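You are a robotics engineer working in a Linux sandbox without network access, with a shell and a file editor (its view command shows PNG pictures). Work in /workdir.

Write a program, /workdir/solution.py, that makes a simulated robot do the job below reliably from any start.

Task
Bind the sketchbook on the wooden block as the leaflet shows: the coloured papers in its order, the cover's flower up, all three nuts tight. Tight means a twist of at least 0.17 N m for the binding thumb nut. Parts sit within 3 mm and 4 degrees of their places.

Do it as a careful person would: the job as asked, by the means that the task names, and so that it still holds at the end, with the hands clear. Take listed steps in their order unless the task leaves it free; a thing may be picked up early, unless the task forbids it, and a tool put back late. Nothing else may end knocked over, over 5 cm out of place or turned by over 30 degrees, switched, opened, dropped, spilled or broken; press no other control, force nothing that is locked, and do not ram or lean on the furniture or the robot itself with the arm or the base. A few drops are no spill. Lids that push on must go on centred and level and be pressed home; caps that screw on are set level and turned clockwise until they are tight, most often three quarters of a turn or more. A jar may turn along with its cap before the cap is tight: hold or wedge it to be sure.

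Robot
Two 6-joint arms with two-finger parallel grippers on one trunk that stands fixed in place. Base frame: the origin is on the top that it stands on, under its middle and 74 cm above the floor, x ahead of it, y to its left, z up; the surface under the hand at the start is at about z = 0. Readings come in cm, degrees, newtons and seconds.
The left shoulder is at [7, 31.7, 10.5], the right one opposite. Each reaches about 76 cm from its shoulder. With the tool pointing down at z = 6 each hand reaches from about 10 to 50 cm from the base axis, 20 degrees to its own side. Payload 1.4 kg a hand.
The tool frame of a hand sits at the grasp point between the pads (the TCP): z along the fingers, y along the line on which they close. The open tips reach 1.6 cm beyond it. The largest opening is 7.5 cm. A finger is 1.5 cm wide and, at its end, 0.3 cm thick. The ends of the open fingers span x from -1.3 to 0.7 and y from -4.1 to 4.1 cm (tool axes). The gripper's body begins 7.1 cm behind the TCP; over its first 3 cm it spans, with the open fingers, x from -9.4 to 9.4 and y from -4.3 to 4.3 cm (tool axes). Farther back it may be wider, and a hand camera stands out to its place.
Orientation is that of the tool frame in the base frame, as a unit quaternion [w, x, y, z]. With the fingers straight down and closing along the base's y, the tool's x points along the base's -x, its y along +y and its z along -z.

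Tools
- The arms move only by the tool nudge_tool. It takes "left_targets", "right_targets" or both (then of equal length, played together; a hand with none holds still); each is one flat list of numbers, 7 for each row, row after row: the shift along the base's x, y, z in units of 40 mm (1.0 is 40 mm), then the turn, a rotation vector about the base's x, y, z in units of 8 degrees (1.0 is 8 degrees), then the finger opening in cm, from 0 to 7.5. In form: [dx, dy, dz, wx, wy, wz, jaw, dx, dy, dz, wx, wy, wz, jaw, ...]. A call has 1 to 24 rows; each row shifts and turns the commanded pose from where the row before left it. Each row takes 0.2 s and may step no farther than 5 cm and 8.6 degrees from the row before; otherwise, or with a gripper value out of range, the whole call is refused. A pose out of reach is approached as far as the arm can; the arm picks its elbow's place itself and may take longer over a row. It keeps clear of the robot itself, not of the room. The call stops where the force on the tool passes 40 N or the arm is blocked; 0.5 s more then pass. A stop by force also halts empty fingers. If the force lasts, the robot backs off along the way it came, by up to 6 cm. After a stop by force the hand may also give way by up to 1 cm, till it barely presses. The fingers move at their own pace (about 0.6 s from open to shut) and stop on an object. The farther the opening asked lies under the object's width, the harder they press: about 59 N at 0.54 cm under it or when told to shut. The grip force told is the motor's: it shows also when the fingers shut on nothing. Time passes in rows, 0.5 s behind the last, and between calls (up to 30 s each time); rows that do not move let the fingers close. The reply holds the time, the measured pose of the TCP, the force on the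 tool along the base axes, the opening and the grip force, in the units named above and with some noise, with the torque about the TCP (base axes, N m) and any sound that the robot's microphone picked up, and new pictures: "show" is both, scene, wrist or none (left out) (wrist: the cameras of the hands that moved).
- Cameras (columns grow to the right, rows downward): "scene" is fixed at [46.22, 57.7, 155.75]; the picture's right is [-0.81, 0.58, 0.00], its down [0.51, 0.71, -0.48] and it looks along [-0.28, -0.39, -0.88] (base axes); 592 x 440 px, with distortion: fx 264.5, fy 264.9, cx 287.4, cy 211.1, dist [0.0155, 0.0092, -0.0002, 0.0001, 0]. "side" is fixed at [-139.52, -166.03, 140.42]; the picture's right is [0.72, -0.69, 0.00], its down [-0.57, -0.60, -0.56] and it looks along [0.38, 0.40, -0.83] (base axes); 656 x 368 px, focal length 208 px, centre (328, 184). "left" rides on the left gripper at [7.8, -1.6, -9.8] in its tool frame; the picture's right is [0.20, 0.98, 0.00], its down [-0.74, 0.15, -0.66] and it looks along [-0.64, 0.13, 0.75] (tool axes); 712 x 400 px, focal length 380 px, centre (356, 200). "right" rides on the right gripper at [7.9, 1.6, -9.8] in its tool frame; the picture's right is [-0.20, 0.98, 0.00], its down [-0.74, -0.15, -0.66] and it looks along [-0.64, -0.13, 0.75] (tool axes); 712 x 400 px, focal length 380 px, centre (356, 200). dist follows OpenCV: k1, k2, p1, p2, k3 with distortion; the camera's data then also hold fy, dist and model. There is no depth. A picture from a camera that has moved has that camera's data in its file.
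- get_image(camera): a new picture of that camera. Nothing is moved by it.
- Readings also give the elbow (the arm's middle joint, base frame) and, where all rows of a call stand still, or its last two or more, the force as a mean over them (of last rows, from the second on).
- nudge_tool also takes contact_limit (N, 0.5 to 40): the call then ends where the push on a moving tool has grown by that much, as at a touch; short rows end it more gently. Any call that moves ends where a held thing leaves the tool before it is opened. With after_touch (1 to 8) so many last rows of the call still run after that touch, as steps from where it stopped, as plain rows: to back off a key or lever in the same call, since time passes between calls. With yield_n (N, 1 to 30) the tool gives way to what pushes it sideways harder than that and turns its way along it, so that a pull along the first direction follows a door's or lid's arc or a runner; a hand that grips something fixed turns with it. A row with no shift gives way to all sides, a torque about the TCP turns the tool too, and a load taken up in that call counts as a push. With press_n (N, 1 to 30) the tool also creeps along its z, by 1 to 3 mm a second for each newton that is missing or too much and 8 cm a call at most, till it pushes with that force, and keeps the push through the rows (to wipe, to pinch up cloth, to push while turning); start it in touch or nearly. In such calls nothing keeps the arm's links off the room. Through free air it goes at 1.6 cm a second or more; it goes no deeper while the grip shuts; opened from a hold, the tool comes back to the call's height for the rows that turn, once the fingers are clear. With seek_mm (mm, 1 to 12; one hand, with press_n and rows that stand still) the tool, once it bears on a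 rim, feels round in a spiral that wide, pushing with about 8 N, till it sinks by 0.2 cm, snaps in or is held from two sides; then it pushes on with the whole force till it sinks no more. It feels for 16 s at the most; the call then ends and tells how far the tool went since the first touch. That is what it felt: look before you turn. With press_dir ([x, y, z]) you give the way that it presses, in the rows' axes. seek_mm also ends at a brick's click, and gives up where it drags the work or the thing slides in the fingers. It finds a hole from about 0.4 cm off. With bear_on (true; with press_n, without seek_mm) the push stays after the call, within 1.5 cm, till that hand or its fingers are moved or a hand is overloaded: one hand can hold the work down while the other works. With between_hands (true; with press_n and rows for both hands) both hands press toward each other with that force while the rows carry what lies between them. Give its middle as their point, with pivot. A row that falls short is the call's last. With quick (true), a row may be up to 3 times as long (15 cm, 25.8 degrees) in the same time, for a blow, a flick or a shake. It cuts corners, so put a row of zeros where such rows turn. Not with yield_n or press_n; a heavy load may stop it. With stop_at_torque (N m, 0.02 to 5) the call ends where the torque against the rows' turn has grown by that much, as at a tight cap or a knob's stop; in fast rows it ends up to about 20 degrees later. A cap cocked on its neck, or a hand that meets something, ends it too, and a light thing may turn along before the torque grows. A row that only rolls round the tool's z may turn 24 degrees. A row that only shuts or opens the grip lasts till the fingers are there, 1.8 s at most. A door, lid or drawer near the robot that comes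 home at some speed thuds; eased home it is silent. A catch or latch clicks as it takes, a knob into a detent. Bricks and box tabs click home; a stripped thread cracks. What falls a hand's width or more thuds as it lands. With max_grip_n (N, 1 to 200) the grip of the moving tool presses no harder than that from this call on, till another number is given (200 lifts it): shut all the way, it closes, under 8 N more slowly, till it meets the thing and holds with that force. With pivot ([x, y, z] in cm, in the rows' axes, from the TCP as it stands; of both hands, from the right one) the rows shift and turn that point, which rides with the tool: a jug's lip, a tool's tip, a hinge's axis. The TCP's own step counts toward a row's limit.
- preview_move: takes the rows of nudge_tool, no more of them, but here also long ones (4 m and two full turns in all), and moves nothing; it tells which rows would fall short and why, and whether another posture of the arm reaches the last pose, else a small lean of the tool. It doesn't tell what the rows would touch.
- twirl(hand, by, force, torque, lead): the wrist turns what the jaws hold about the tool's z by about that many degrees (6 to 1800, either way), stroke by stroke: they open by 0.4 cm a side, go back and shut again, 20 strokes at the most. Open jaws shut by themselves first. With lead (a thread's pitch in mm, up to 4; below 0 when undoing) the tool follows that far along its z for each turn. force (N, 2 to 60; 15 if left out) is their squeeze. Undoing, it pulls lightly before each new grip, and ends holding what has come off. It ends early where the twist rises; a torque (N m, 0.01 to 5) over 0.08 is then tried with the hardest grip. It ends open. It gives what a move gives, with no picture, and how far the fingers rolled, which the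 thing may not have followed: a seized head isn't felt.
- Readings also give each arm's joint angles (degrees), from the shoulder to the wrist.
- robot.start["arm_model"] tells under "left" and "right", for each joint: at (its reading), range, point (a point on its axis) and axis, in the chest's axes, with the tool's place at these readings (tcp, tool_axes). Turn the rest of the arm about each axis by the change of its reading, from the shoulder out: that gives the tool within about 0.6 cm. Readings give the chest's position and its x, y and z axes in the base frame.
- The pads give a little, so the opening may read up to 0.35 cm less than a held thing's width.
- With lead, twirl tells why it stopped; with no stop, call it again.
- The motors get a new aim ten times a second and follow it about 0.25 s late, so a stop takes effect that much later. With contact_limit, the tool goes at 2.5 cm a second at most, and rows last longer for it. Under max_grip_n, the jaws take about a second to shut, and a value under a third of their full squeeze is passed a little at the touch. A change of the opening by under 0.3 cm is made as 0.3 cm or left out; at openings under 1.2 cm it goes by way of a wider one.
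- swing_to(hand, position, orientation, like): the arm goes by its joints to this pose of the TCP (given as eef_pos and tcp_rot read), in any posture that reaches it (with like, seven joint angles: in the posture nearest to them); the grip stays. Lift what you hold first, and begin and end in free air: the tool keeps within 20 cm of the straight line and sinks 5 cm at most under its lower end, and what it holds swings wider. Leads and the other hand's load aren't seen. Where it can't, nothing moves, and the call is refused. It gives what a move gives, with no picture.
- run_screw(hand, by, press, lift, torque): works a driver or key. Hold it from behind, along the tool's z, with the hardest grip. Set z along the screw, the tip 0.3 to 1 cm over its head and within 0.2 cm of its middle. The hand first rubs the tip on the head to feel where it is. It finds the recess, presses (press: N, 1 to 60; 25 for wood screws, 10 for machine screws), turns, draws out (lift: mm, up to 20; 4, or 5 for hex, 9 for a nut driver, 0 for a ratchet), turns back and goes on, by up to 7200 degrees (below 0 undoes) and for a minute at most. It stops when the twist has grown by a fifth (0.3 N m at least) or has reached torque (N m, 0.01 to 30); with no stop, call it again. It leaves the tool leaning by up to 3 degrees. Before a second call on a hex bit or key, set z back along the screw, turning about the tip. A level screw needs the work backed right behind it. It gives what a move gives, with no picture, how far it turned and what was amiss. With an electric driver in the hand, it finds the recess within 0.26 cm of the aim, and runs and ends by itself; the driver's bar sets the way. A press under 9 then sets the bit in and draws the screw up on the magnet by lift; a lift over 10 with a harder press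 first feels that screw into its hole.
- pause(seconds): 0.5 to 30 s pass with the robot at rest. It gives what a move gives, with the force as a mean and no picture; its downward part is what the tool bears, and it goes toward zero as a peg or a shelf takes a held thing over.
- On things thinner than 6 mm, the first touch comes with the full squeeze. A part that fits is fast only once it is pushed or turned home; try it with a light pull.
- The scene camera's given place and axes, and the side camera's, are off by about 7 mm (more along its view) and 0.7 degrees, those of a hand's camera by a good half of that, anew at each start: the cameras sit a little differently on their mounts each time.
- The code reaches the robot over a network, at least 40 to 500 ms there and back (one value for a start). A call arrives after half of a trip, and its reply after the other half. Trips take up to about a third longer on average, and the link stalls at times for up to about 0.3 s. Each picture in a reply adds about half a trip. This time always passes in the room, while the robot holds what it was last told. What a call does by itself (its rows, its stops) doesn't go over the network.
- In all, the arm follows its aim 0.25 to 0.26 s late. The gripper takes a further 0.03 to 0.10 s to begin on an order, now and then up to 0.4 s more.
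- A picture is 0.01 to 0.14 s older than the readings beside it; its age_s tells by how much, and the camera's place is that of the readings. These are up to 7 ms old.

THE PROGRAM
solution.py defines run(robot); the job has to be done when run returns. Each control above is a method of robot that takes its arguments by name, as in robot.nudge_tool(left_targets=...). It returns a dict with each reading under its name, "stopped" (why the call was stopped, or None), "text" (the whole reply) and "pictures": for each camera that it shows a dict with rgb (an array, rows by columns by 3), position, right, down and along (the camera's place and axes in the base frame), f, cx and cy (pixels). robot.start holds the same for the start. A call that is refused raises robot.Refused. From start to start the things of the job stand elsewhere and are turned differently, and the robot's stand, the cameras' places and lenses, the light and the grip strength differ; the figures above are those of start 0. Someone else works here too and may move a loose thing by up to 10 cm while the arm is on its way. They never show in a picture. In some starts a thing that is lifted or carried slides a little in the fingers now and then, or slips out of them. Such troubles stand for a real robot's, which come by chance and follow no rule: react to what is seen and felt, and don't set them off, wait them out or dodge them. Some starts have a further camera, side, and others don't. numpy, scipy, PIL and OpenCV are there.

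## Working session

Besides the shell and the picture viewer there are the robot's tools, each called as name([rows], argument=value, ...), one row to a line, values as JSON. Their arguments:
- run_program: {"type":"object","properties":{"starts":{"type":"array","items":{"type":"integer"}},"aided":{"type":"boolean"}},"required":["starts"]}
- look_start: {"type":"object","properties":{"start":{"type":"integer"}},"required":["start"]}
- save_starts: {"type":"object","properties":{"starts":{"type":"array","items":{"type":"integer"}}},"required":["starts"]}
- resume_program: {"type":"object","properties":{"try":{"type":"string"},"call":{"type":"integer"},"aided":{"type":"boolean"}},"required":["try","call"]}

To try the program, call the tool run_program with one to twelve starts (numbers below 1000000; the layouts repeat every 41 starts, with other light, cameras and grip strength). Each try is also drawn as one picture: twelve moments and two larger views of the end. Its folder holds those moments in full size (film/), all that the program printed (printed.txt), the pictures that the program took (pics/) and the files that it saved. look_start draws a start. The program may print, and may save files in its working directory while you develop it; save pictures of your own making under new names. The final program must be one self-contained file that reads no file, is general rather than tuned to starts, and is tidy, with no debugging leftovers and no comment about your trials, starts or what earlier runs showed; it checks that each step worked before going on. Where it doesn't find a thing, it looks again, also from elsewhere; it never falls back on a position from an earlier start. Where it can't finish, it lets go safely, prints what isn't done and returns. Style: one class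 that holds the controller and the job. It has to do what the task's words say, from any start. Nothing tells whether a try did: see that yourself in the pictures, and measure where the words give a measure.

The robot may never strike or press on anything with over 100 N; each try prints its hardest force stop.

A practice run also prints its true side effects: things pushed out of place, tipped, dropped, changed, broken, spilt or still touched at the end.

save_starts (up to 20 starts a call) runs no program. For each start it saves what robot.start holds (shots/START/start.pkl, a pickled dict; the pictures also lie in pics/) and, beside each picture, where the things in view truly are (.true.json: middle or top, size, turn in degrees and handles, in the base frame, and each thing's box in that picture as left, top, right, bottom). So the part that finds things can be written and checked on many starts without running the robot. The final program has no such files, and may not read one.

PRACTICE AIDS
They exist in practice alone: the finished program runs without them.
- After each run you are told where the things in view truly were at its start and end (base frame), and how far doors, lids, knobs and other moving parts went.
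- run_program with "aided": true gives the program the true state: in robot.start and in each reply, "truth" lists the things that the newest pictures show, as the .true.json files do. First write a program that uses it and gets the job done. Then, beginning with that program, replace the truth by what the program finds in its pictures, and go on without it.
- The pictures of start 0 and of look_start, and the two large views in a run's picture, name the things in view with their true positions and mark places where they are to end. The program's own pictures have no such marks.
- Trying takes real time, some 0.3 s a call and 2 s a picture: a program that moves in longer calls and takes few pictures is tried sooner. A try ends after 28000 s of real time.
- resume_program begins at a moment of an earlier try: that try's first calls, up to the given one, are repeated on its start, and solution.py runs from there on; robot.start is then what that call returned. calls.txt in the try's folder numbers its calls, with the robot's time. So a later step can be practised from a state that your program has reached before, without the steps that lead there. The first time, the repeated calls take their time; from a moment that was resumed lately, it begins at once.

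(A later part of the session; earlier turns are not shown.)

```bash
cd /workdir && ls && wc -l src/*.py devrun.py && cat src/a_geometry.py src/b_vision.py
```

```text
__pycache__
aik.py
build.sh
cal7.pkl
cams5.pkl
dev.py
devrun.py
devtools.py
f1.py
f2.py
f3.py
f4.py
f5.py
f6.py
f7.py
feas.py
feas2.py
finger.pkl
fitdim.py
job.py
kin.py
m.png
m2.png
mont.py
pics
runs
shots
solution.py
src
start0
summ.py
summ2.py
summ3.py
t1.py
t2.py
t3.py
t4.py
t5.py
t6.py
t7.py
t8.py
t9.py
vis.py
zoom.py
  128 src/a_geometry.py
  249 src/b_vision.py
  132 src/c_world.py
  296 src/d_control.py
  239 src/e_job.py
   59 devrun.py
 1103 total
"""Binds the sketchbook: post bar, covers and papers, spine strip, three thumb nuts.

Lengths are in cm and angles in degrees unless they belong to a rotation vector.
The work frame lies on the table under the middle of the block, x away from the robot.
"""
from types import SimpleNamespace

import cv2
import numpy as np
from scipy.optimize import least_squares
from scipy.spatial.transform import Rotation

LEFT, RIGHT = "left", "right"
DEG = np.pi / 180


# Rigid motions, as 4 x 4 matrices or stacks of them.

def motion(x):
    """The pose of a translation and a rotation vector."""
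    x = np.asarray(x, float)
    pose = np.zeros(x.shape[:-1] + (4, 4))
    turn = Rotation.from_rotvec(x[..., 3:].reshape(-1, 3)).as_matrix()
    pose[..., :3, :3] = turn.reshape(x.shape[:-1] + (3, 3))
    pose[..., :3, 3] = x[..., :3]
    pose[..., 3, 3] = 1
    return pose


def gap(start, end):
    """Translation and rotation vector that lead from one pose to another, in the outer axes."""
    turn = end[..., :3, :3] @ np.swapaxes(start[..., :3, :3], -1, -2)
    vector = Rotation.from_matrix(turn.reshape(-1, 3, 3)).as_rotvec().reshape(turn.shape[:-1])
    return np.concatenate([end[..., :3, 3] - start[..., :3, 3], vector], -1)


def shift(x, y, z):
    return motion([x, y, z, 0, 0, 0])


def turn(x=0, y=0, z=0):
    return motion([0, 0, 0, x * DEG, y * DEG, z * DEG])


def axes(x, y, z, origin=(0, 0, 0)):
    pose = shift(*origin)
    pose[:3, :3] = Rotation.from_matrix(np.array([x, y, z], float).T).as_matrix()
    return pose


def carry(pose, points):
    return np.asarray(points) @ np.swapaxes(pose[..., :3, :3], -1, -2) + (
        pose[..., None, :3, 3] if pose.ndim > 2 else pose[:3, 3])


def spread(along, about):
    """Six standard deviations of a pose from those of its place (cm) and its turn (degrees)."""
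    return np.r_[np.ones(3) * along, np.ones(3) * about * DEG]


def heading(pose):
    return np.arctan2(pose[1, 0] - pose[0, 1], pose[0, 0] + pose[1, 1]) / DEG


inverse = np.linalg.inv
norm = np.linalg.norm
DOWN = turn(y=180)


# The arms. Joints: yaw, shoulder, elbow, wrist pitch, wrist swing, roll.

FOOT = {LEFT: (6.02, 30, 10.5), RIGHT: (6.02, -30, 10.5)}
JOINT_PLACES = np.array([[0, 0, 0], [2, 0, 0], [0, 0, 26.4], [-6, 0, 24.5], [0, 0, 7.4], [0, 0, 0]])
JOINT_AXES = np.array([[0, 0, 1], [0, 1, 0], [0, 1, 0], [0, 1, 0], [-1, 0, 0], [0, 0, 1]])
FLANGE = shift(4.41, 0, 16.63)
LOWEST = np.array([-140, -88, 2, -88, -88, -118])
HIGHEST = np.array([140, 118, 175, 88, 88, 118])
LINK_MASSES = np.array([0, 1.5, 1.0, 0.47, 0.4, 0.7])
LINK_CENTRES = np.array([[0, 0, 0], [0, 0, 13.2], [-3, 0, 12.2], [0, 0, 3.7], [0, 0, 1], [1.5, 0, 7]])
MOUNT = {LEFT: motion(np.r_[7.87, -1.64, -9.79, np.array([-34.36, -28.0, 74.74]) * DEG]),
         RIGHT: motion(np.r_[7.84, 1.64, -9.81, np.array([-29.46, -36.25, 96.8]) * DEG])}


def link_frames(joints):
    """The frames of the six links and of the TCP, from the arm's foot."""
    turns = np.asarray(joints, float)[..., None] * DEG * JOINT_AXES
    steps = motion(np.concatenate([np.broadcast_to(JOINT_PLACES, turns.shape), turns], -1))
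    frames = [steps[..., 0, :, :]]
    for k in range(1, 6):
        frames.append(frames[-1] @ steps[..., k, :, :])
    return np.stack(frames + [frames[-1] @ FLANGE], -3)


def gravity_torques(joints):
    frames = link_frames(joints)[..., :6, :, :]
    origins = frames[..., :3, 3]
    centres = origins + (frames[..., :3, :3] @ LINK_CENTRES[..., None])[..., 0]
    beyond = np.triu(np.ones((6, 6))) * LINK_MASSES
    levers = beyond @ centres - beyond.sum(1)[:, None] * origins
    hinges = (frames[..., :3, :3] @ JOINT_AXES[..., None])[..., 0]
    return (np.cross(levers, [0, 0, -0.0981]) * hinges).sum(-1)


def joints_for(pose):
    """The joint angles for a TCP pose given from the arm's foot; NaN beyond its reach."""
    wrist = (pose @ inverse(FLANGE))[:3, 3]
    yaw = np.arctan2(wrist[1], wrist[0]) / DEG
    along = (turn(z=-yaw) @ pose)[:3, 2]
    swing = np.arcsin(np.clip(along[1], -1, 1)) / DEG
    pitch = (np.arctan2(along[0], along[2]) / DEG + 30) % 360 - 30
    roll = heading(inverse(turn(z=yaw) @ turn(y=pitch) @ turn(x=-swing)) @ pose)
    out = norm(wrist[:2]) - JOINT_PLACES[1, 0] - JOINT_PLACES[4, 2] * np.sin(pitch * DEG)
    up = wrist[2] - JOINT_PLACES[4, 2] * np.cos(pitch * DEG)
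    upper, fore = norm(JOINT_PLACES[2]), norm(JOINT_PLACES[3])
    cosine = (out ** 2 + up ** 2 - upper ** 2 - fore ** 2) / (2 * upper * fore)
    if not abs(cosine) < 1:
        return np.full(6, np.nan)
    bend = np.arccos(cosine)
    shoulder = (np.arctan2(out, up) - np.arctan2(fore * np.sin(bend), upper + fore * cosine)) / DEG
    elbow = (bend + np.arctan2(-JOINT_PLACES[3, 0], JOINT_PLACES[3, 2])) / DEG
    return np.array([yaw, shoulder, elbow, pitch - shoulder - elbow, swing, roll])


def joint_room(joints):
    """Degrees left to the nearest joint limit."""
    return np.nan_to_num(np.minimum(joints - LOWEST, HIGHEST - joints), nan=-99).min(-1)


# Shapes are lists of primitives: (kind, pose, size).

def box(centre, size):
    return "box", shift(*centre), np.array(size) / 2


def rod(centre, radius, height):
    return "rod", shift(*centre), np.array([radius, radius, height / 2])


def ring(centre, radius):
    return "ring", shift(*centre), np.array([radius, radius, 0])


def stroke(start, end):
    return "stroke", shift(*start), np.array(end) - start


def placed(pose, shape):
    return [(kind, pose @ own, size) for kind, own, size in shape]


def outline(shape, eye, step):
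    """Points on the edges that face the eye, and the edges' directions there."""
    points, directions = [], []
    for kind, pose, size in shape:
        local = (eye - pose[:3, 3]) @ pose[:3, :3]
        lines, circles = [], []
        if kind == "stroke":
            lines.append((size / 2, size / 2))
        elif kind == "box":
            for axis in np.flatnonzero(size > 0.3):
                for a, b in ((1, 1), (1, -1), (-1, 1), (-1, -1)):
                    side = np.roll([0, a, b], axis)
                    if (side * local > size).any():
                        lines.append((side * size, np.eye(3)[axis] * size))
        else:
            circles.append((size[2], 0, np.pi))
        if kind == "rod":
            facing = np.arctan2(local[1], local[0])
            half = np.arccos(min(1, size[0] / (norm(local[:2]) + 1e-9)))
            if half > 0:
                circles.append((-size[2], facing, half))
                lines += [(size * [np.cos(a), np.sin(a), 0], size * [0, 0, 1])
                          for a in (facing - half, facing + half)]
        for middle, half in lines:
            count = int(np.clip(2 * norm(half) / step, 1, 120))
            t = (np.arange(count)[:, None] + 0.5) / count * 2 - 1
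            points.append(carry(pose, middle + t * half))
            directions.append(np.tile(pose[:3, :3] @ half / norm(half), (count, 1)))
        for height, middle, half in circles:
            count = int(max(2 * half * size[0] / step, 4 * half, 1))
            a = middle + ((np.arange(count) + 0.5) / count * 2 - 1) * half
            points.append(carry(pose, np.c_[size[0] * np.cos(a), size[0] * np.sin(a), height + 0 * a]))
            directions.append(np.c_[-np.sin(a), np.cos(a), 0 * a] @ pose[:3, :3].T)
    return np.vstack(points), np.vstack(directions)


def solids(shape):
    """The boxes and rods of a shape as stacks of inverse poses and half sizes."""
    kept = [(inverse(pose), size) for kind, pose, size in shape if kind in ("box", "rod")]
    return np.array([k[0] for k in kept]).reshape(-1, 4, 4), np.array([k[1] for k in kept]).reshape(-1, 1, 3)


def hidden(shape, eye, points):
    """Which points lie behind the shape's boxes and rods."""
    slim = [(kind, pose, size * [0.7, 0.7, 1] if kind == "rod" else size) for kind, pose, size in shape]
    into, half = solids(slim)
    start = carry(into, eye[None])
    ray = carry(into, points) - start + 1e-9
    half = half - np.minimum(0.1, 0.25 * half)
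    near, far = (-half - start) / ray, (half - start) / ray
    enter, leave = np.minimum(near, far).max(-1), np.maximum(near, far).min(-1)
    return ((enter < leave) & (enter < 1) & (leave > 0)).any(0)


def distances(shape, points):
    """Signed distance of each point from the nearest of the shape's boxes and rods."""
    into, half = solids(shape)
    over = np.abs(carry(into, points)) - half
    return (norm(np.maximum(over, 0), axis=-1) + np.minimum(over.max(-1), 0)).min(0, initial=99)


# Fitting shapes to the edges in pictures. A view holds a picture and its camera's pose.

INDEPENDENT_EDGES = 40  # neighbouring edge points share their errors, so a fit counts as this many at most


def pixels(view, local):
    return local[..., :2] / np.maximum(local[..., 2:], 0.5) * view.focal + view.centre


def project(view, points):
    return pixels(view, carry(inverse(view.camera), points))


def on_level(view, spots, height):
    """Where the rays through these pixels meet a level plane."""
    flat = (np.asarray(spots, float) - view.centre) / view.focal
    rays = np.concatenate([flat, np.ones(flat.shape[:-1] + (1,))], -1) @ view.camera[:3, :3].T
    return view.camera[:3, 3] + rays * ((height - view.camera[2, 3]) / rays[..., 2:])


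def lookup(image, spots, border=cv2.BORDER_REPLICATE):
    flat = spots.reshape(-1, spots.shape[-2], 2).astype(np.float32)
    values = cv2.remap(image, flat, None, cv2.INTER_LINEAR, borderMode=border)
    return values.reshape(spots.shape[:-1] + image.shape[2:])


def in_sight(view, points):
    """Which points are in the picture and not behind a hand."""
    spots = np.round(project(view, points)).astype(int)
    height, width = view.free.shape
    return view.free[spots[..., 1].clip(0, height - 1), spots[..., 0].clip(0, width - 1)] > 0


def seen_edges(view, shape, pose, others, step, framed=True):
    eye = view.camera[:3, 3]
    points, directions = outline(shape, carry(inverse(pose), eye), step)
    world = carry(pose, points)
    keep = in_sight(view, world) if framed else np.ones(len(points), bool)
    keep[keep] = ~hidden(placed(pose, shape) + others, eye, world[keep])
    return points[keep], directions[keep]


def edge_geometry(view, pose, points, directions, pivot):
    """Pixels and normals of model edges, and how they shift with a small motion about the pivot."""
    into = inverse(view.camera) @ pose
    local = carry(into, points)
    spots = pixels(view, local)
    along = pixels(view, local + 0.01 * directions @ into[:3, :3].T) - spots
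    normals = along[:, ::-1] * [-1, 1] / (norm(along, axis=1)[:, None] + 1e-12)
    depth = np.maximum(local[:, 2:], 0.5)
    slope = np.c_[normals, -(normals * local[:, :2] / depth).sum(1)] * view.focal / depth @ into[:3, :3]
    return spots, normals, np.c_[slope, np.cross(points - pivot, slope)]


def nearby_edges(view, spots, normals, reach):
    """Offsets and weights of the three strongest edges along each normal."""
    across, along = np.arange(-reach - 2, reach + 2.1, 0.5), np.arange(-2, 2.1, 1)
    grid = (spots[:, None, None] + along[:, None, None] * (normals[:, ::-1] * [1, -1])[:, None, None]
            + across[:, None] * normals[:, None, None])
    profile = lookup(view.image, grid).mean(1)
    rise = profile[:, 3:] - profile[:, :-3]
    slope = norm(rise, axis=2)
    contrast = norm(rise / (profile[:, 3:] + profile[:, :-3] + 50) * 2, axis=2)[:, 1:-1]
    before, here, after = slope[:, :-2], slope[:, 1:-1], slope[:, 2:]
    peaks = np.where((here >= before) & (here > after), contrast, 0)
    offsets = across[1:-4] + 0.75 + 0.25 * (before - after) / np.minimum(before - 2 * here + after, -1e-6)
    best = np.argsort(-peaks, 1)[:, :3]
    weights = np.clip((np.take_along_axis(peaks, best, 1) - 0.03) / 0.1, 0, 1)
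    return np.take_along_axis(offsets, best, 1), weights


def edge_distances(view):
    """For eight directions, each pixel's distance from an edge that runs that way."""
    if view.distances is None:
        smooth = cv2.GaussianBlur(np.log(view.image + 25), (0, 0), 0.8)
        dx, dy = cv2.Sobel(smooth, -1, 1, 0) / 8, cv2.Sobel(smooth, -1, 0, 1) / 8
        angle = np.arctan2(2 * (dx * dy).sum(2), (dx * dx - dy * dy).sum(2)) / 2 + np.pi / 2
        edges = cv2.Canny((dx * 2000).astype(np.int16), (dy * 2000).astype(np.int16), 35, 60, L2gradient=True)
        edges = (edges > 0) & (view.free > 0)
        view.distances = np.array([
            cv2.distanceTransform(np.uint8(~(edges & (np.abs(np.sin(angle - k * np.pi / 8)) < 0.3))), cv2.DIST_L2, 3)
            for k in range(8)]).clip(0, 60).astype(np.uint8)
    return view.distances


def edge_score(view, poses, points, directions, width):
    """For each pose, how well the model's points fall on edges that run their way."""
    into = (inverse(view.camera) @ poses).astype(np.float32)
    spots = pixels(view, carry(into, points.astype(np.float32)))
    along = pixels(view, carry(into, (points + 0.1 * directions).astype(np.float32))) - spots
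    way = np.round(np.arctan2(along[..., 1], along[..., 0]) * 8 / np.pi).astype(int) % 8
    column = np.round(spots[..., 0]).clip(0, view.free.shape[1] - 1).astype(int)
    row = np.round(spots[..., 1]).clip(0, view.free.shape[0] - 1).astype(int)
    near = np.maximum(0, 1 - edge_distances(view)[way, row, column] / width)
    return ((near - 0.3) * (view.free[row, column] > 0)).sum(-1)


def about(pivot, x):
    return shift(*pivot) @ motion(x) @ shift(*-pivot)


def search_pose(views, shape, pose, covariance, others, pivot, step, count):
    """The best of many poses drawn round the expected one, narrowed down in rounds."""
    random = np.random.default_rng(0)
    models, slopes = [], []
    for view in views:
        points, directions = seen_edges(view, shape, pose, others, step, framed=False)
        spots, _, slope = edge_geometry(view, pose, points, directions, pivot)
        leeway = 2 * np.sqrt(((slope @ covariance) * slope).sum(1))[:, None]
        near = np.flatnonzero((np.abs(spots - view.centre) < view.centre + np.minimum(leeway, 120)).all(1))
        near = random.permutation(near)[:300]
        models.append((view, points[near], directions[near]))
        slopes.append(slope[near])
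    slopes = np.vstack(slopes)
    if len(slopes) < 8:
        return pose
    tries = random.multivariate_normal(np.zeros(6), covariance, count)
    for width in (16, 11, 8, 6, 4):
        score = np.concatenate([sum(edge_score(view, pose @ about(pivot, part), points, directions, width)
                                    for view, points, directions in models)
                                for part in np.array_split(tries, len(tries) // 1000 + 1)])
        best = tries[np.argsort(-score)[:count // 200 + 8]]
        jitter = inverse(inverse(covariance) + slopes.T @ slopes / len(slopes) / (0.17 * width) ** 2)
        tries = np.repeat(best, 40, 0) + random.multivariate_normal(np.zeros(6), jitter, 40 * len(best))
        tries[::40] = best
    return pose @ about(pivot, best[0])


def fit_pose(views, shape, expected, doubt, others=(), pivot=(0, 0, 0), step=0.4, tries=0,
             reaches=(6, 4, 3, 2)):
    """Fits a shape's pose to the edges in the views.

    doubt is the spread or covariance of the expected pose, in the shape's axes and about the pivot.
    Gives the pose, its information matrix, and the number and share of edge points that matched.
    """
    covariance = np.diag(doubt ** 2) if doubt.ndim == 1 else doubt
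    pivot, others, prior = np.array(pivot, float), list(others), inverse(covariance)
    pose = search_pose(views, shape, expected, covariance, others, pivot, step, tries) if tries else expected
    for reach in reaches:
        matches = []
        for view in views:
            points, directions = seen_edges(view, shape, pose, others, step)
            if len(points):
                spots, normals, _ = edge_geometry(view, pose, points, directions, pivot)
                offsets, weights = nearby_edges(view, spots, normals, reach)
                matches.append((view, points, directions, spots, normals, offsets, weights))
        if not matches:
            return SimpleNamespace(pose=pose, information=np.zeros((6, 6)), matched=0, share=0)
        for round_ in range(6):
            scale = max(0.5, reach / (1.5 + 0.7 * round_))
            information, pull, trust = np.zeros((6, 6)), np.zeros(6), []
            for view, points, directions, spots, normals, offsets, weights in matches:
                now, _, slope = edge_geometry(view, pose, points, directions, pivot)
                misses = offsets - ((now - spots) * normals).sum(1)[:, None]
                votes = weights * np.exp(-0.5 * (misses / scale) ** 2)
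                votes /= votes.sum(1)[:, None] + 0.1
                information += slope.T @ (slope * votes.sum(1)[:, None]) / scale ** 2
                pull += slope.T @ (votes * misses).sum(1) / scale ** 2
                trust.append(votes.sum(1))
            moved = gap(np.eye(4), shift(*-pivot) @ inverse(expected) @ pose @ shift(*pivot))
            worth = 1 / (1 + sum(part.sum() for part in trust) / INDEPENDENT_EDGES)
            pose = pose @ about(pivot, np.linalg.solve(worth * information + prior, worth * pull - prior @ moved))
    good = np.concatenate(trust) > 0.5
    return SimpleNamespace(pose=pose, information=information, matched=good.sum(), share=good.mean())
```

```bash
cd /workdir && cat src/c_world.py src/d_control.py
```

```text
# The hands, in their tool frames.

FINGER_EDGES = np.array([[[0.60, 0.25, 1.50], [0.58, 0.64, -0.60]], [[0.60, 0.69, -1.12], [0.60, 1.78, -3.72]],
                         [[-0.65, -0.04, 1.39], [-4.65, 0.19, -3.02]], [[0.46, 0.01, 1.57], [0.51, 0.20, 1.61]]])
FINGER_SECTIONS = np.array([[1.6, -0.65, 0.62, 0.25], [-0.8, -2.6, 0.62, 0.68], [-4.8, -6.4, 0.7, 2.3],
                            [-6.5, -9.0, 1.1, 2.5]])  # z, x from, x to, thickness
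FINGERTIP = 1.6
WIDEST = 7.5


def finger_edges(opening):
    return [stroke(*((edge + [0, opening / 2, 0]) * [1, side, 1])) for side in (-1, 1) for edge in FINGER_EDGES]


def hand_hulls(opening):
    """Convex pieces that together cover the hand in its own camera."""
    hulls = [np.array([(x, y, z) for x in (-3, 1.1) for y in (-4.6, 4.6) for z in (-6.3, -8)])]
    for side in (-1, 1):
        for pair in zip(FINGER_SECTIONS, FINGER_SECTIONS[1:]):
            hulls.append(np.array([(x, side * (opening / 2 + y), z)
                                   for z, back, front, thick in pair for x in (back, front) for y in (0, thick)]))
    return hulls


def hand_balls(hand, opening):
    """Balls (centre, radius) that stand for the hand in clearance checks."""
    balls = [(*MOUNT[hand][:3, 3] * t + [0, 0, -10.6 + 9.79 * t], radius)
             for t, radius in ((0.3, 1), (0.5, 1), (0.7, 1), (1, 2))]
    balls += [(x, y, -8.7, 1.7) for x in (-7.8, -5.4, -3, -0.6) for y in (-2.8, 0, 2.8)]
    balls += [(-4.41, 0, -12, 3.2), (-4.41, 0, -16, 4)]
    for z in (1.45, 0.7, 0, -0.8, -1.7, -2.7, -3.8, -5, -6.2):
        back, front, thick = (np.interp(-z, -FINGER_SECTIONS[:, 0], FINGER_SECTIONS[:, k]) for k in (1, 2, 3))
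        for x in np.linspace(back + thick / 2, front - thick / 2, int((front - back) / 1.5) + 2):
            balls += [(x, side * (opening + thick) / 2, z, thick / 2) for side in (-1, 1)]
    return np.array(balls)


def shape_balls(shape):
    balls = []
    for kind, pose, size in shape:
        if kind in ("box", "rod"):
            grid = np.meshgrid(*[np.linspace(-half, half, int(half) + 1) if half >= 1 else [0] for half in size])
            balls += [(*point, max(size.min(), 0.3)) for point in carry(pose, np.stack(grid, -1).reshape(-1, 3))]
    return np.array(balls)


ARM_BALLS = ([(1, (0, 0, z), 4.5) for z in (0, 7, 14, 20, 26.4)]
             + [(2, (-6, 0, z), 3.5) for z in (5, 10, 15, 20)] + [(3, (0, 0, z), 3.8) for z in (0, 4)])


# The binding kit. Holes and posts lie along y. A part's origin is its middle; the bar's is on top of its plate.

BOARD_TOP, BLOCK_TOP = 0.9, 5.9
PITCH = 5.2
POSTS = (0, -PITCH, PITCH)
HOLE_RADIUS = 0.35
GROOVE_X = 2.7
BAR_THICK, POST_TOP = 0.4, 4.7
SHEET_WIDTH, SHEET_LENGTH, SHEET_HOLES = 11.8, 14.8, 4.8
STRIP_THICK = 0.5
NUT_RADIUS, NUT_HEIGHT = 1.2, 1.2
RACK_Y, RACK_X = 25.5, (-7.2, -3.2, 0.8, 4.8)
STRIP_REST = shift(-15.5, -27, 2.15)
SLOTS = {"blue paper": (0, -1), "back cover": (1, -1), "brown paper": (2, -1), "yellow paper": (3, -1),
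         "front cover": (0, 1), "green paper": (1, 1), "white paper": (2, 1), "pink paper": (3, 1)}
ORDER = ("back cover", "white paper", "yellow paper", "pink paper", "blue paper", "green paper", "brown paper",
         "front cover")


def thickness(sheet):
    return 0.3 if "cover" in sheet else 0.5


STACK_TOP = BLOCK_TOP + sum(map(thickness, ORDER))


def slot_pose(place, side):
    """A sheet upright in the rack, holes down."""
    return axes((0, 0, -1), (0, -side, 0), (-side, 0, 0),
                (RACK_X[place], side * RACK_Y, BOARD_TOP + SHEET_WIDTH / 2))


def sheet_shape(thick):
    return [box((0, 0, 0), (SHEET_WIDTH, SHEET_LENGTH, thick))]


def holes(x, thick):
    return [ring((x, y, thick / 2), HOLE_RADIUS) for y in POSTS]


def board_shape():
    shape = [box((-6, 0, BOARD_TOP / 2), (30, 80, BOARD_TOP))]
    for side in (-1, 1):
        shape += [box((-4.85, side * 6.8, 1.4), (0.6, 2.8, 1)), box((0, side * 9.5, 1.4), (3.2, 0.9, 1)),
                  box((-15.5, -27 + side * 2.75, 1.4), (5, 1, 1))]
    for name, (place, side) in SLOTS.items():
        shape += [box((RACK_X[place] + a * (thickness(name) / 2 + 0.72), side * RACK_Y + b * 2.7, 2.4), (1.25, 1.5, 3))
                  for a in (-1, 1) for b in (-1, 1)]
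    return shape


GROOVE_CORNERS = [np.array([GROOVE_X + a * 0.88, b * 7.08, BLOCK_TOP]) for a, b in ((1, 1), (1, -1), (-1, -1), (-1, 1))]
BLOCK = [box((0, 0, 3.4), (9, 18, 5))] + [stroke(GROOVE_CORNERS[k - 1], GROOVE_CORNERS[k]) for k in range(4)]
BAR = ([box((0, 0, -0.16), (1.58, 13.92, 0.32))] + [rod((0, y, 2.275), 0.3, 4.55) for y in POSTS]
       + [ring((0, y, POST_TOP), 0.2) for y in POSTS])
STRIP = [box((0, 0, 0), (2.2, SHEET_LENGTH, STRIP_THICK))] + holes(0, STRIP_THICK)
NUT = [rod((0, 0, 0), NUT_RADIUS, NUT_HEIGHT), ring((0, 0, NUT_HEIGHT / 2), 0.3)]
SEAT = shift(GROOVE_X, 0, BLOCK_TOP - 0.02)

# The table, the space of the leaflet behind the board and the clutter beside the board.
KEEP_OUT = [box((0, 0, -10), (300, 300, 20)), box((6, -62, 4), (44, 40, 8))] + placed(
    shift(10.5, 3, 0) @ turn(y=19), [box((5, 0, 14), (10, 62, 30))])


# Postures and grasps.

SURVEY = {LEFT: ([20, 0, 82, 85, -40, -90], [45, 0, 82, 85, -40, -90], [70, 0, 82, 85, -40, -90],
                 [-5, 0, 82, 85, -40, -90], [-30, 0, 82, 85, -40, -90], [-30, -20, 102, 80, 0, -30],
                 [-20, -20, 102, 85, 40, 90], [15, 10, 72, 85, 40, 90], [30, -20, 102, 75, 0, 30]),
          RIGHT: ([60, 25, 50, 85, 40, 90], [45, 15, 67, 85, 40, 90], [60, 20, 62, 70, 0, 0],
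                  [70, 20, 62, 85, -40, -90])}
PARKED = {LEFT: [60, -15, 92, 75, 0, 0], RIGHT: [25, -25, 120, 15, 0, 90]}
APPROACH = 5.5
SHEET_OPENING = 2.6
ALONG_SHEET = axes((0, 1, 0), (0, 0, 1), (1, 0, 0))
LEFT_GRASP = shift(-4.3, 5.8, 0) @ turn(z=-35) @ ALONG_SHEET
RIGHT_GRASP = shift(-5.0, -4.5, 0) @ turn(z=22) @ ALONG_SHEET
SHEET_VIEW = shift(-6, -4, 10) @ turn(z=60) @ ALONG_SHEET @ turn(z=-15)
HANDOVER = shift(-2, -16, 24) @ turn(z=30) @ turn(y=20)
WATCH = shift(1, 0, 32) @ turn(z=225) @ turn(x=170) @ turn(y=-10)


class Binder:
    """Drives both arms by sight and does the job."""

    class Failed(Exception):
        """A step could not be done."""

    def __init__(self, robot):
        self.robot = robot
        self.state = robot.start
        self.opening = {hand: WIDEST for hand in FOOT}
        self.nominal = {hand: inverse(self.reading(hand)) @ self.picture_pose(robot.start["pictures"][hand])
                        for hand in FOOT}
        # Per arm: its foot in the work frame, joint offsets, joint give per N m, and its camera's mount.
        self.prior = {hand: np.r_[np.add(FOOT[hand], (-38, -36, 0)), np.zeros(9), 0, 0.03, 0.03, 0.7, 0.6, 0.6,
                                  np.zeros(6)] for hand in FOOT}
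        self.doubt = {hand: np.r_[5, 5, 0.7, np.array([1.2, 1.2, 3]) * DEG, 0.01, 1.5, 1.5, 4, 3, 3,
                                  0.01, 0.15, 0.15, 0.6, 0.6, 0.8, 0.25, 0.25, 0.5, [0.3 * DEG] * 3] for hand in FOOT}
        self.model = {hand: self.prior[hand].copy() for hand in FOOT}
        self.covariance = {hand: np.diag(self.doubt[hand] ** 2) for hand in FOOT}
        self.trim = {hand: np.eye(4) for hand in FOOT}
        self.sightings = {hand: [] for hand in FOOT}
        self.mounts = {hand: [] for hand in FOOT}
        self.shapes = {"board": board_shape(), "block": BLOCK, "bar": BAR, "strip": STRIP}
        self.poses = {"board": np.eye(4), "block": np.eye(4), "strip": STRIP_REST}
        for name, slot in SLOTS.items():
            self.shapes[name] = sheet_shape(thickness(name))
            self.poses[name] = slot_pose(*slot)
        self.held = {}
        self.random = np.random.default_rng(0)

    # Where the arms are.

    def reading(self, hand):
        """The TCP's pose as the motors tell it, from the arm's foot."""
        w, x, y, z = self.state[hand + "_tcp_rot"]
        return motion(np.r_[np.subtract(self.state[hand + "_eef_pos"], FOOT[hand]),
                            Rotation.from_quat([x, y, z, w]).as_rotvec()])

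    @staticmethod
    def picture_pose(picture):
        return axes(picture["right"], picture["down"], picture["along"], picture["position"])

    def joints(self, hand):
        return joints_for(self.reading(hand))

    @staticmethod
    def true_links(model, joints):
        return motion(model[:6]) @ link_frames(joints + model[6:12] + model[12:18] * gravity_torques(joints))

    def true_camera(self, hand, model, joints):
        return self.true_links(model, joints)[..., 6, :, :] @ MOUNT[hand] @ motion(model[18:])

    def tool(self, hand):
        """The TCP's true pose in the work frame."""
        return self.trim[hand] @ self.true_links(self.model[hand], self.joints(hand))[6]

    def solve(self, hand, pose):
        """The joint readings at which the TCP truly has this pose."""
        model = self.model[hand]
        true = joints_for(inverse(self.trim[hand] @ motion(model[:6])) @ pose)
        if np.isnan(true).any():
            return true
        rough = true - model[6:12] - model[12:18] * gravity_torques(true)
        return true - model[6:12] - model[12:18] * gravity_torques(rough)

    def calibrate(self, hand):
        """Refits the arm's model to all its sightings of the board and of its own fingers."""
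        joints, cameras, weights = (np.array(part) for part in zip(*self.sightings[hand]))

        def misses(model):
            errors = (weights @ gap(self.true_camera(hand, model, joints), cameras)[..., None])[..., 0]
            errors /= (1 + (errors ** 2).sum(1, keepdims=True) / 20) ** 0.25
            return np.concatenate([errors.ravel(), (model - self.prior[hand]) / self.doubt[hand]]
                                  + [weight @ (model[18:] - mount) for mount, weight in self.mounts[hand]])

        result = least_squares(misses, self.model[hand], x_scale=self.doubt[hand], max_nfev=8)
        self.model[hand] = result.x
        self.covariance[hand] = inverse(result.jac.T @ result.jac)

    # What is where.

    def pose_of(self, name):
        for hand, (held, in_hand) in self.held.items():
            if held == name:
                return self.tool(hand) @ in_hand
        return self.poses[name]

    def scene(self, without=()):
        names = list(self.poses) + [name for name, _ in self.held.values()]
        return [part for name in dict.fromkeys(names) if name not in without
                for part in placed(self.pose_of(name), self.shapes[name])]

    def balls(self, hand, joints, opening, load):
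        """Centres and radii of the balls that cover an arm, its hand and a load, for rows of joint angles."""
        links = self.trim[hand] @ self.true_links(self.model[hand], joints)
        on_hand = hand_balls(hand, opening)
        if load:
            on_hand = np.vstack([on_hand, shape_balls(placed(load[1], self.shapes[load[0]]))])
        centres = [carry(links[:, link], [place]) for link, place, _ in ARM_BALLS]
        return (np.concatenate(centres + [carry(links[:, 6], on_hand[:, :3])], 1),
                np.r_[[radius for _, _, radius in ARM_BALLS], on_hand[:, 3]])

    def clearance(self, hand, joints, opening=None, load=None, without=()):
        """For rows of joint angles, the least distance of the arm from the things and from the other arm."""
        other = RIGHT if hand == LEFT else LEFT
        centres, radii = self.balls(hand, joints, self.opening[hand] if opening is None else opening, load)
        things = self.scene(tuple(without) + ((load[0],) if load else ())) + KEEP_OUT
        theirs, their_radii = self.balls(other, self.joints(other)[None], self.opening[other], None)
        least = []
        for points in centres:
            apart = norm(points[:, None] - theirs[0], axis=-1) - their_radii
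            least.append((np.minimum(distances(things, points), apart.min(1)) - radii).min())
        return np.array(least)

    # Looking.

    def snap(self, hand):
        """A view from a hand's camera, placed by the arm's model."""
        picture = self.robot.get_image(camera=hand)["pictures"][hand]
        read = shift(*-np.array(FOOT[hand])) @ self.picture_pose(picture) @ inverse(MOUNT[hand])
        view = SimpleNamespace(
            hand=hand, joints=joints_for(read), rgb=picture["rgb"], focal=picture["f"], distances=None,
            centre=np.array([picture["cx"], picture["cy"]]) - 0.5, opening=self.state[hand + "_width"],
            image=cv2.GaussianBlur(picture["rgb"].astype(np.float32), (0, 0), 0.6))
        view.camera = self.trim[hand] @ self.true_camera(hand, self.model[hand], view.joints)
        self.mask_hands(view)
        return view

    def mask_hands(self, view):
        hand, other = view.hand, RIGHT if view.hand == LEFT else LEFT
        covered = np.zeros(view.rgb.shape[:2], np.uint8)
        into = inverse(MOUNT[hand] @ motion(self.model[hand][18:]))
        for hull in hand_hulls(view.opening):
            cv2.fillConvexPoly(covered, cv2.convexHull(np.int32(pixels(view, carry(into, hull)))), 1)
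        centres, radii = self.balls(other, self.joints(other)[None], self.opening[other], None)
        for centre, radius in zip(carry(inverse(view.camera), centres[0]), radii):
            if centre[2] > max(radius, 0.5 * norm(centre)):
                size = (radius + 0.5) * view.focal * norm(centre) / centre[2] ** 2
                cv2.circle(covered, tuple(int(k) for k in pixels(view, centre)), int(size), 1, -1)
        covered[[0, -1]] = covered[:, [0, -1]] = 1
        view.free = 1 - cv2.dilate(covered, np.ones((7, 7), np.uint8))
        view.distances = None

    def sight_fingers(self, view):
        """Finds the camera's mount from the outline of the open fingers."""
        mount = MOUNT[view.hand]
        own = SimpleNamespace(**{**vars(view), "camera": mount, "distances": None,
                                 "free": np.pad(np.ones_like(view.free)[5:-5, 5:-5], 5)})
        fit = fit_pose([own], finger_edges(view.opening), np.eye(4), np.r_[0.4, 0.3, 0.45, [0.3 * DEG] * 3],
                       pivot=mount[:3, 3], step=0.15, tries=3000)
        if fit.share > 0.88:
            to_camera = np.kron(np.eye(2), mount[:3, :3].T)
            weight = self.weight(to_camera @ fit.information @ to_camera.T, spread(0.03, 0.05))
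            self.mounts[view.hand].append((gap(np.eye(4), inverse(mount) @ inverse(fit.pose) @ mount), weight))
            self.model[view.hand][18:] = np.median([seen for seen, _ in self.mounts[view.hand]], 0)
            self.mask_hands(view)

    @staticmethod
    def weight(information, floor):
        """Whitening matrix of a fit's pose, with allowance for model errors."""
        covariance = 9 * inverse(information + np.diag(spread(20, 50) ** -2)) + np.diag(floor ** 2)
        return inverse(np.linalg.cholesky(covariance))

    def locate(self, view):
        """Finds the view's camera from the edges of the board and its things, and learns from it."""
        hand, model = view.hand, self.model[view.hand]
        camera = self.true_camera(hand, model, view.joints)
        nudged = [self.true_camera(hand, model + step, view.joints) for step in np.diag(self.doubt[hand] * 1e-3)]
        slopes = gap(camera, np.array(nudged)).T / (self.doubt[hand] * 1e-3)
        doubt = 1.5 * slopes @ self.covariance[hand] @ slopes.T + np.diag(spread(0.12, 0.25) ** 2)
        carried = [name for name, _ in self.held.values()]
        fixed = self.scene(carried)
        in_front = [part for name in carried for part in placed(self.pose_of(name), self.shapes[name])]
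        view.camera = camera
        vague = np.sqrt(np.trace(doubt[:3, :3]) + 900 * np.trace(doubt[3:, 3:]))
        for widen, tries in ((1, 0), (3, 4000))[int(vague > 0.5):] if vague < 1.5 else ((1, 40000),):
            fit = fit_pose([view], fixed, np.eye(4), widen * doubt, in_front, camera[:3, 3], 0.5, tries,
                           (12, 8, 5, 3, 2) if tries else (6, 4, 3, 2))
            view.located = fit.share > 0.72 and fit.matched > 60
            if view.located:
                view.camera = inverse(fit.pose) @ camera
                kept = [seen for seen in self.sightings[hand] if np.abs(seen[0] - view.joints).max() > 3]
                weight = self.weight(fit.information, spread(0.07, 0.15))
                self.sightings[hand] = kept + [(view.joints, view.camera, weight)]
                self.calibrate(hand)
                break
        self.trim[hand] = view.camera @ inverse(self.true_camera(hand, self.model[hand], view.joints))
        return fit

    def look(self, hand):
        view = self.snap(hand)
        if len(self.mounts[hand]) < 4 and view.opening > WIDEST - 0.2:
            self.sight_fingers(view)
        self.locate(view)
        return view

    def sight(self, views, name, doubt, shape=None, expected=None, tries=0, step=0.25):
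        """Fits one thing's pose near where it is expected."""
        return fit_pose(views, shape or self.shapes[name], self.pose_of(name) if expected is None else expected,
                        doubt, self.scene([name]), step=step, tries=tries)

    # Moving.

    def play(self, hand, steps, **options):
        """Sends rows of shifts and turns; tells whether all of them ran."""
        for first in range(0, len(steps), 24):
            rows = [np.r_[step[:3] / 4, step[3:] / DEG / 8, self.opening[hand]] for step in steps[first:first + 24]]
            self.state = self.robot.nudge_tool(**{hand + "_targets": np.concatenate(rows).tolist()}, **options)
            if self.state["stopped"]:
                return False
        return True

    def step(self, hand, change, pace=1.5, **options):
        """Moves by a shift and a rotation vector, at pace cm a row."""
        count = int(max(norm(change[:3]) / pace, norm(change[3:]) / DEG / min(4 * pace, 7))) + 1
        return self.play(hand, [change / count] * count, **options)

    def way_to(self, hand, pose):
        joints = self.solve(hand, pose)
        if np.isnan(joints).any():
            raise self.Failed("a pose is out of reach")
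        return gap(self.reading(hand), link_frames(joints)[6])

    def line(self, hand, pose, pace=1.5, within=0.12, corrections=3, **options):
        """Goes straight to a pose, then makes up for the sag until it is within so many cm."""
        if not self.step(hand, self.way_to(hand, pose), pace, **options):
            return False
        for _ in range(corrections):
            rest = self.way_to(hand, pose)
            if norm(rest[:3]) < within and norm(rest[3:]) < 3.5 * within * DEG:
                break
            self.step(hand, rest, pace)
        return True

    def route(self, hand, goal, margin=2.0):
        """Corners of a clear path in joint space."""
        start, load = self.joints(hand), self.held.get(hand)
        ends = self.clearance(hand, np.array([start, goal]), load=load) - 0.25

        def clear(a, b):
            count = int(np.abs(b - a).max() / 2.5) + 2
            along = self.random.permutation(np.linspace(a, b, count))
            for joints in np.array_split(along, count // 6 + 1):
                away = np.abs(joints[:, None] - [start, goal]).max(-1)
                if (self.clearance(hand, joints, load=load) < np.minimum(margin, (ends + away / 12).min(1))).any():
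                    return False
            return True

        if clear(start, goal):
            return [start, goal]
        reached = {0: [start], 1: [goal]}
        for attempt in range(300):
            middle = start + (goal - start) * self.random.uniform(0, 1) + [0, -10, -5, 0, 0, 0]
            via = np.clip(middle + self.random.normal(0, 8 + attempt / 8, 6), LOWEST + 5, HIGHEST - 5)
            if self.clearance(hand, via[None], load=load)[0] < margin:
                continue
            sides = [side for side in reached if clear(reached[side][0], via)]
            if len(sides) == 2:
                return [start, via, goal]
            for side in sides:
                for other in reached[1 - side][1:][-3:]:
                    if clear(via, other):
                        return [start, other, via, goal] if side else [start, via, other, goal]
                reached[side].append(via)
        raise self.Failed("no clear way for the %s arm" % hand)

    def swing(self, hand, goal, pace=3.5):
        """Goes round everything to these joint angles."""
        self.trim[hand] = np.eye(4)
        corners, steps = self.route(hand, np.array(goal, float)), []
        for a, b in zip(corners, corners[1:]):
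            fine = link_frames(np.linspace(a, b, 21))[:, 6]
            moves = gap(fine[:-1], fine[1:])
            count = int(20 * max(norm(moves[:, :3], axis=1).max() / pace,
                                 norm(moves[:, 3:], axis=1).max() / DEG / (2 * pace))) + 1
            tools = link_frames(np.linspace(a, b, count + 1))[:, 6]
            steps += list(gap(tools[:-1], tools[1:]))
        return self.play(hand, steps)

    def travel(self, hand, pose, pace=3.5, within=0.3):
        """Goes round everything to this pose."""
        self.trim[hand] = np.eye(4)
        goal = self.solve(hand, pose)
        if joint_room(goal) < 0:
            raise self.Failed("a pose is out of reach")
        if not self.swing(hand, goal, pace):
            return False
        rest = self.way_to(hand, pose)
        return norm(rest[:3]) < within and norm(rest[3:]) < 3.5 * within * DEG or self.line(hand, pose, within=within)

    def jaws(self, hand, opening, **options):
        """Sets the opening and gives the one that was reached."""
        self.opening[hand] = opening
        self.play(hand, [np.zeros(6)] * 2, **options)
        return self.state[hand + "_width"]
```

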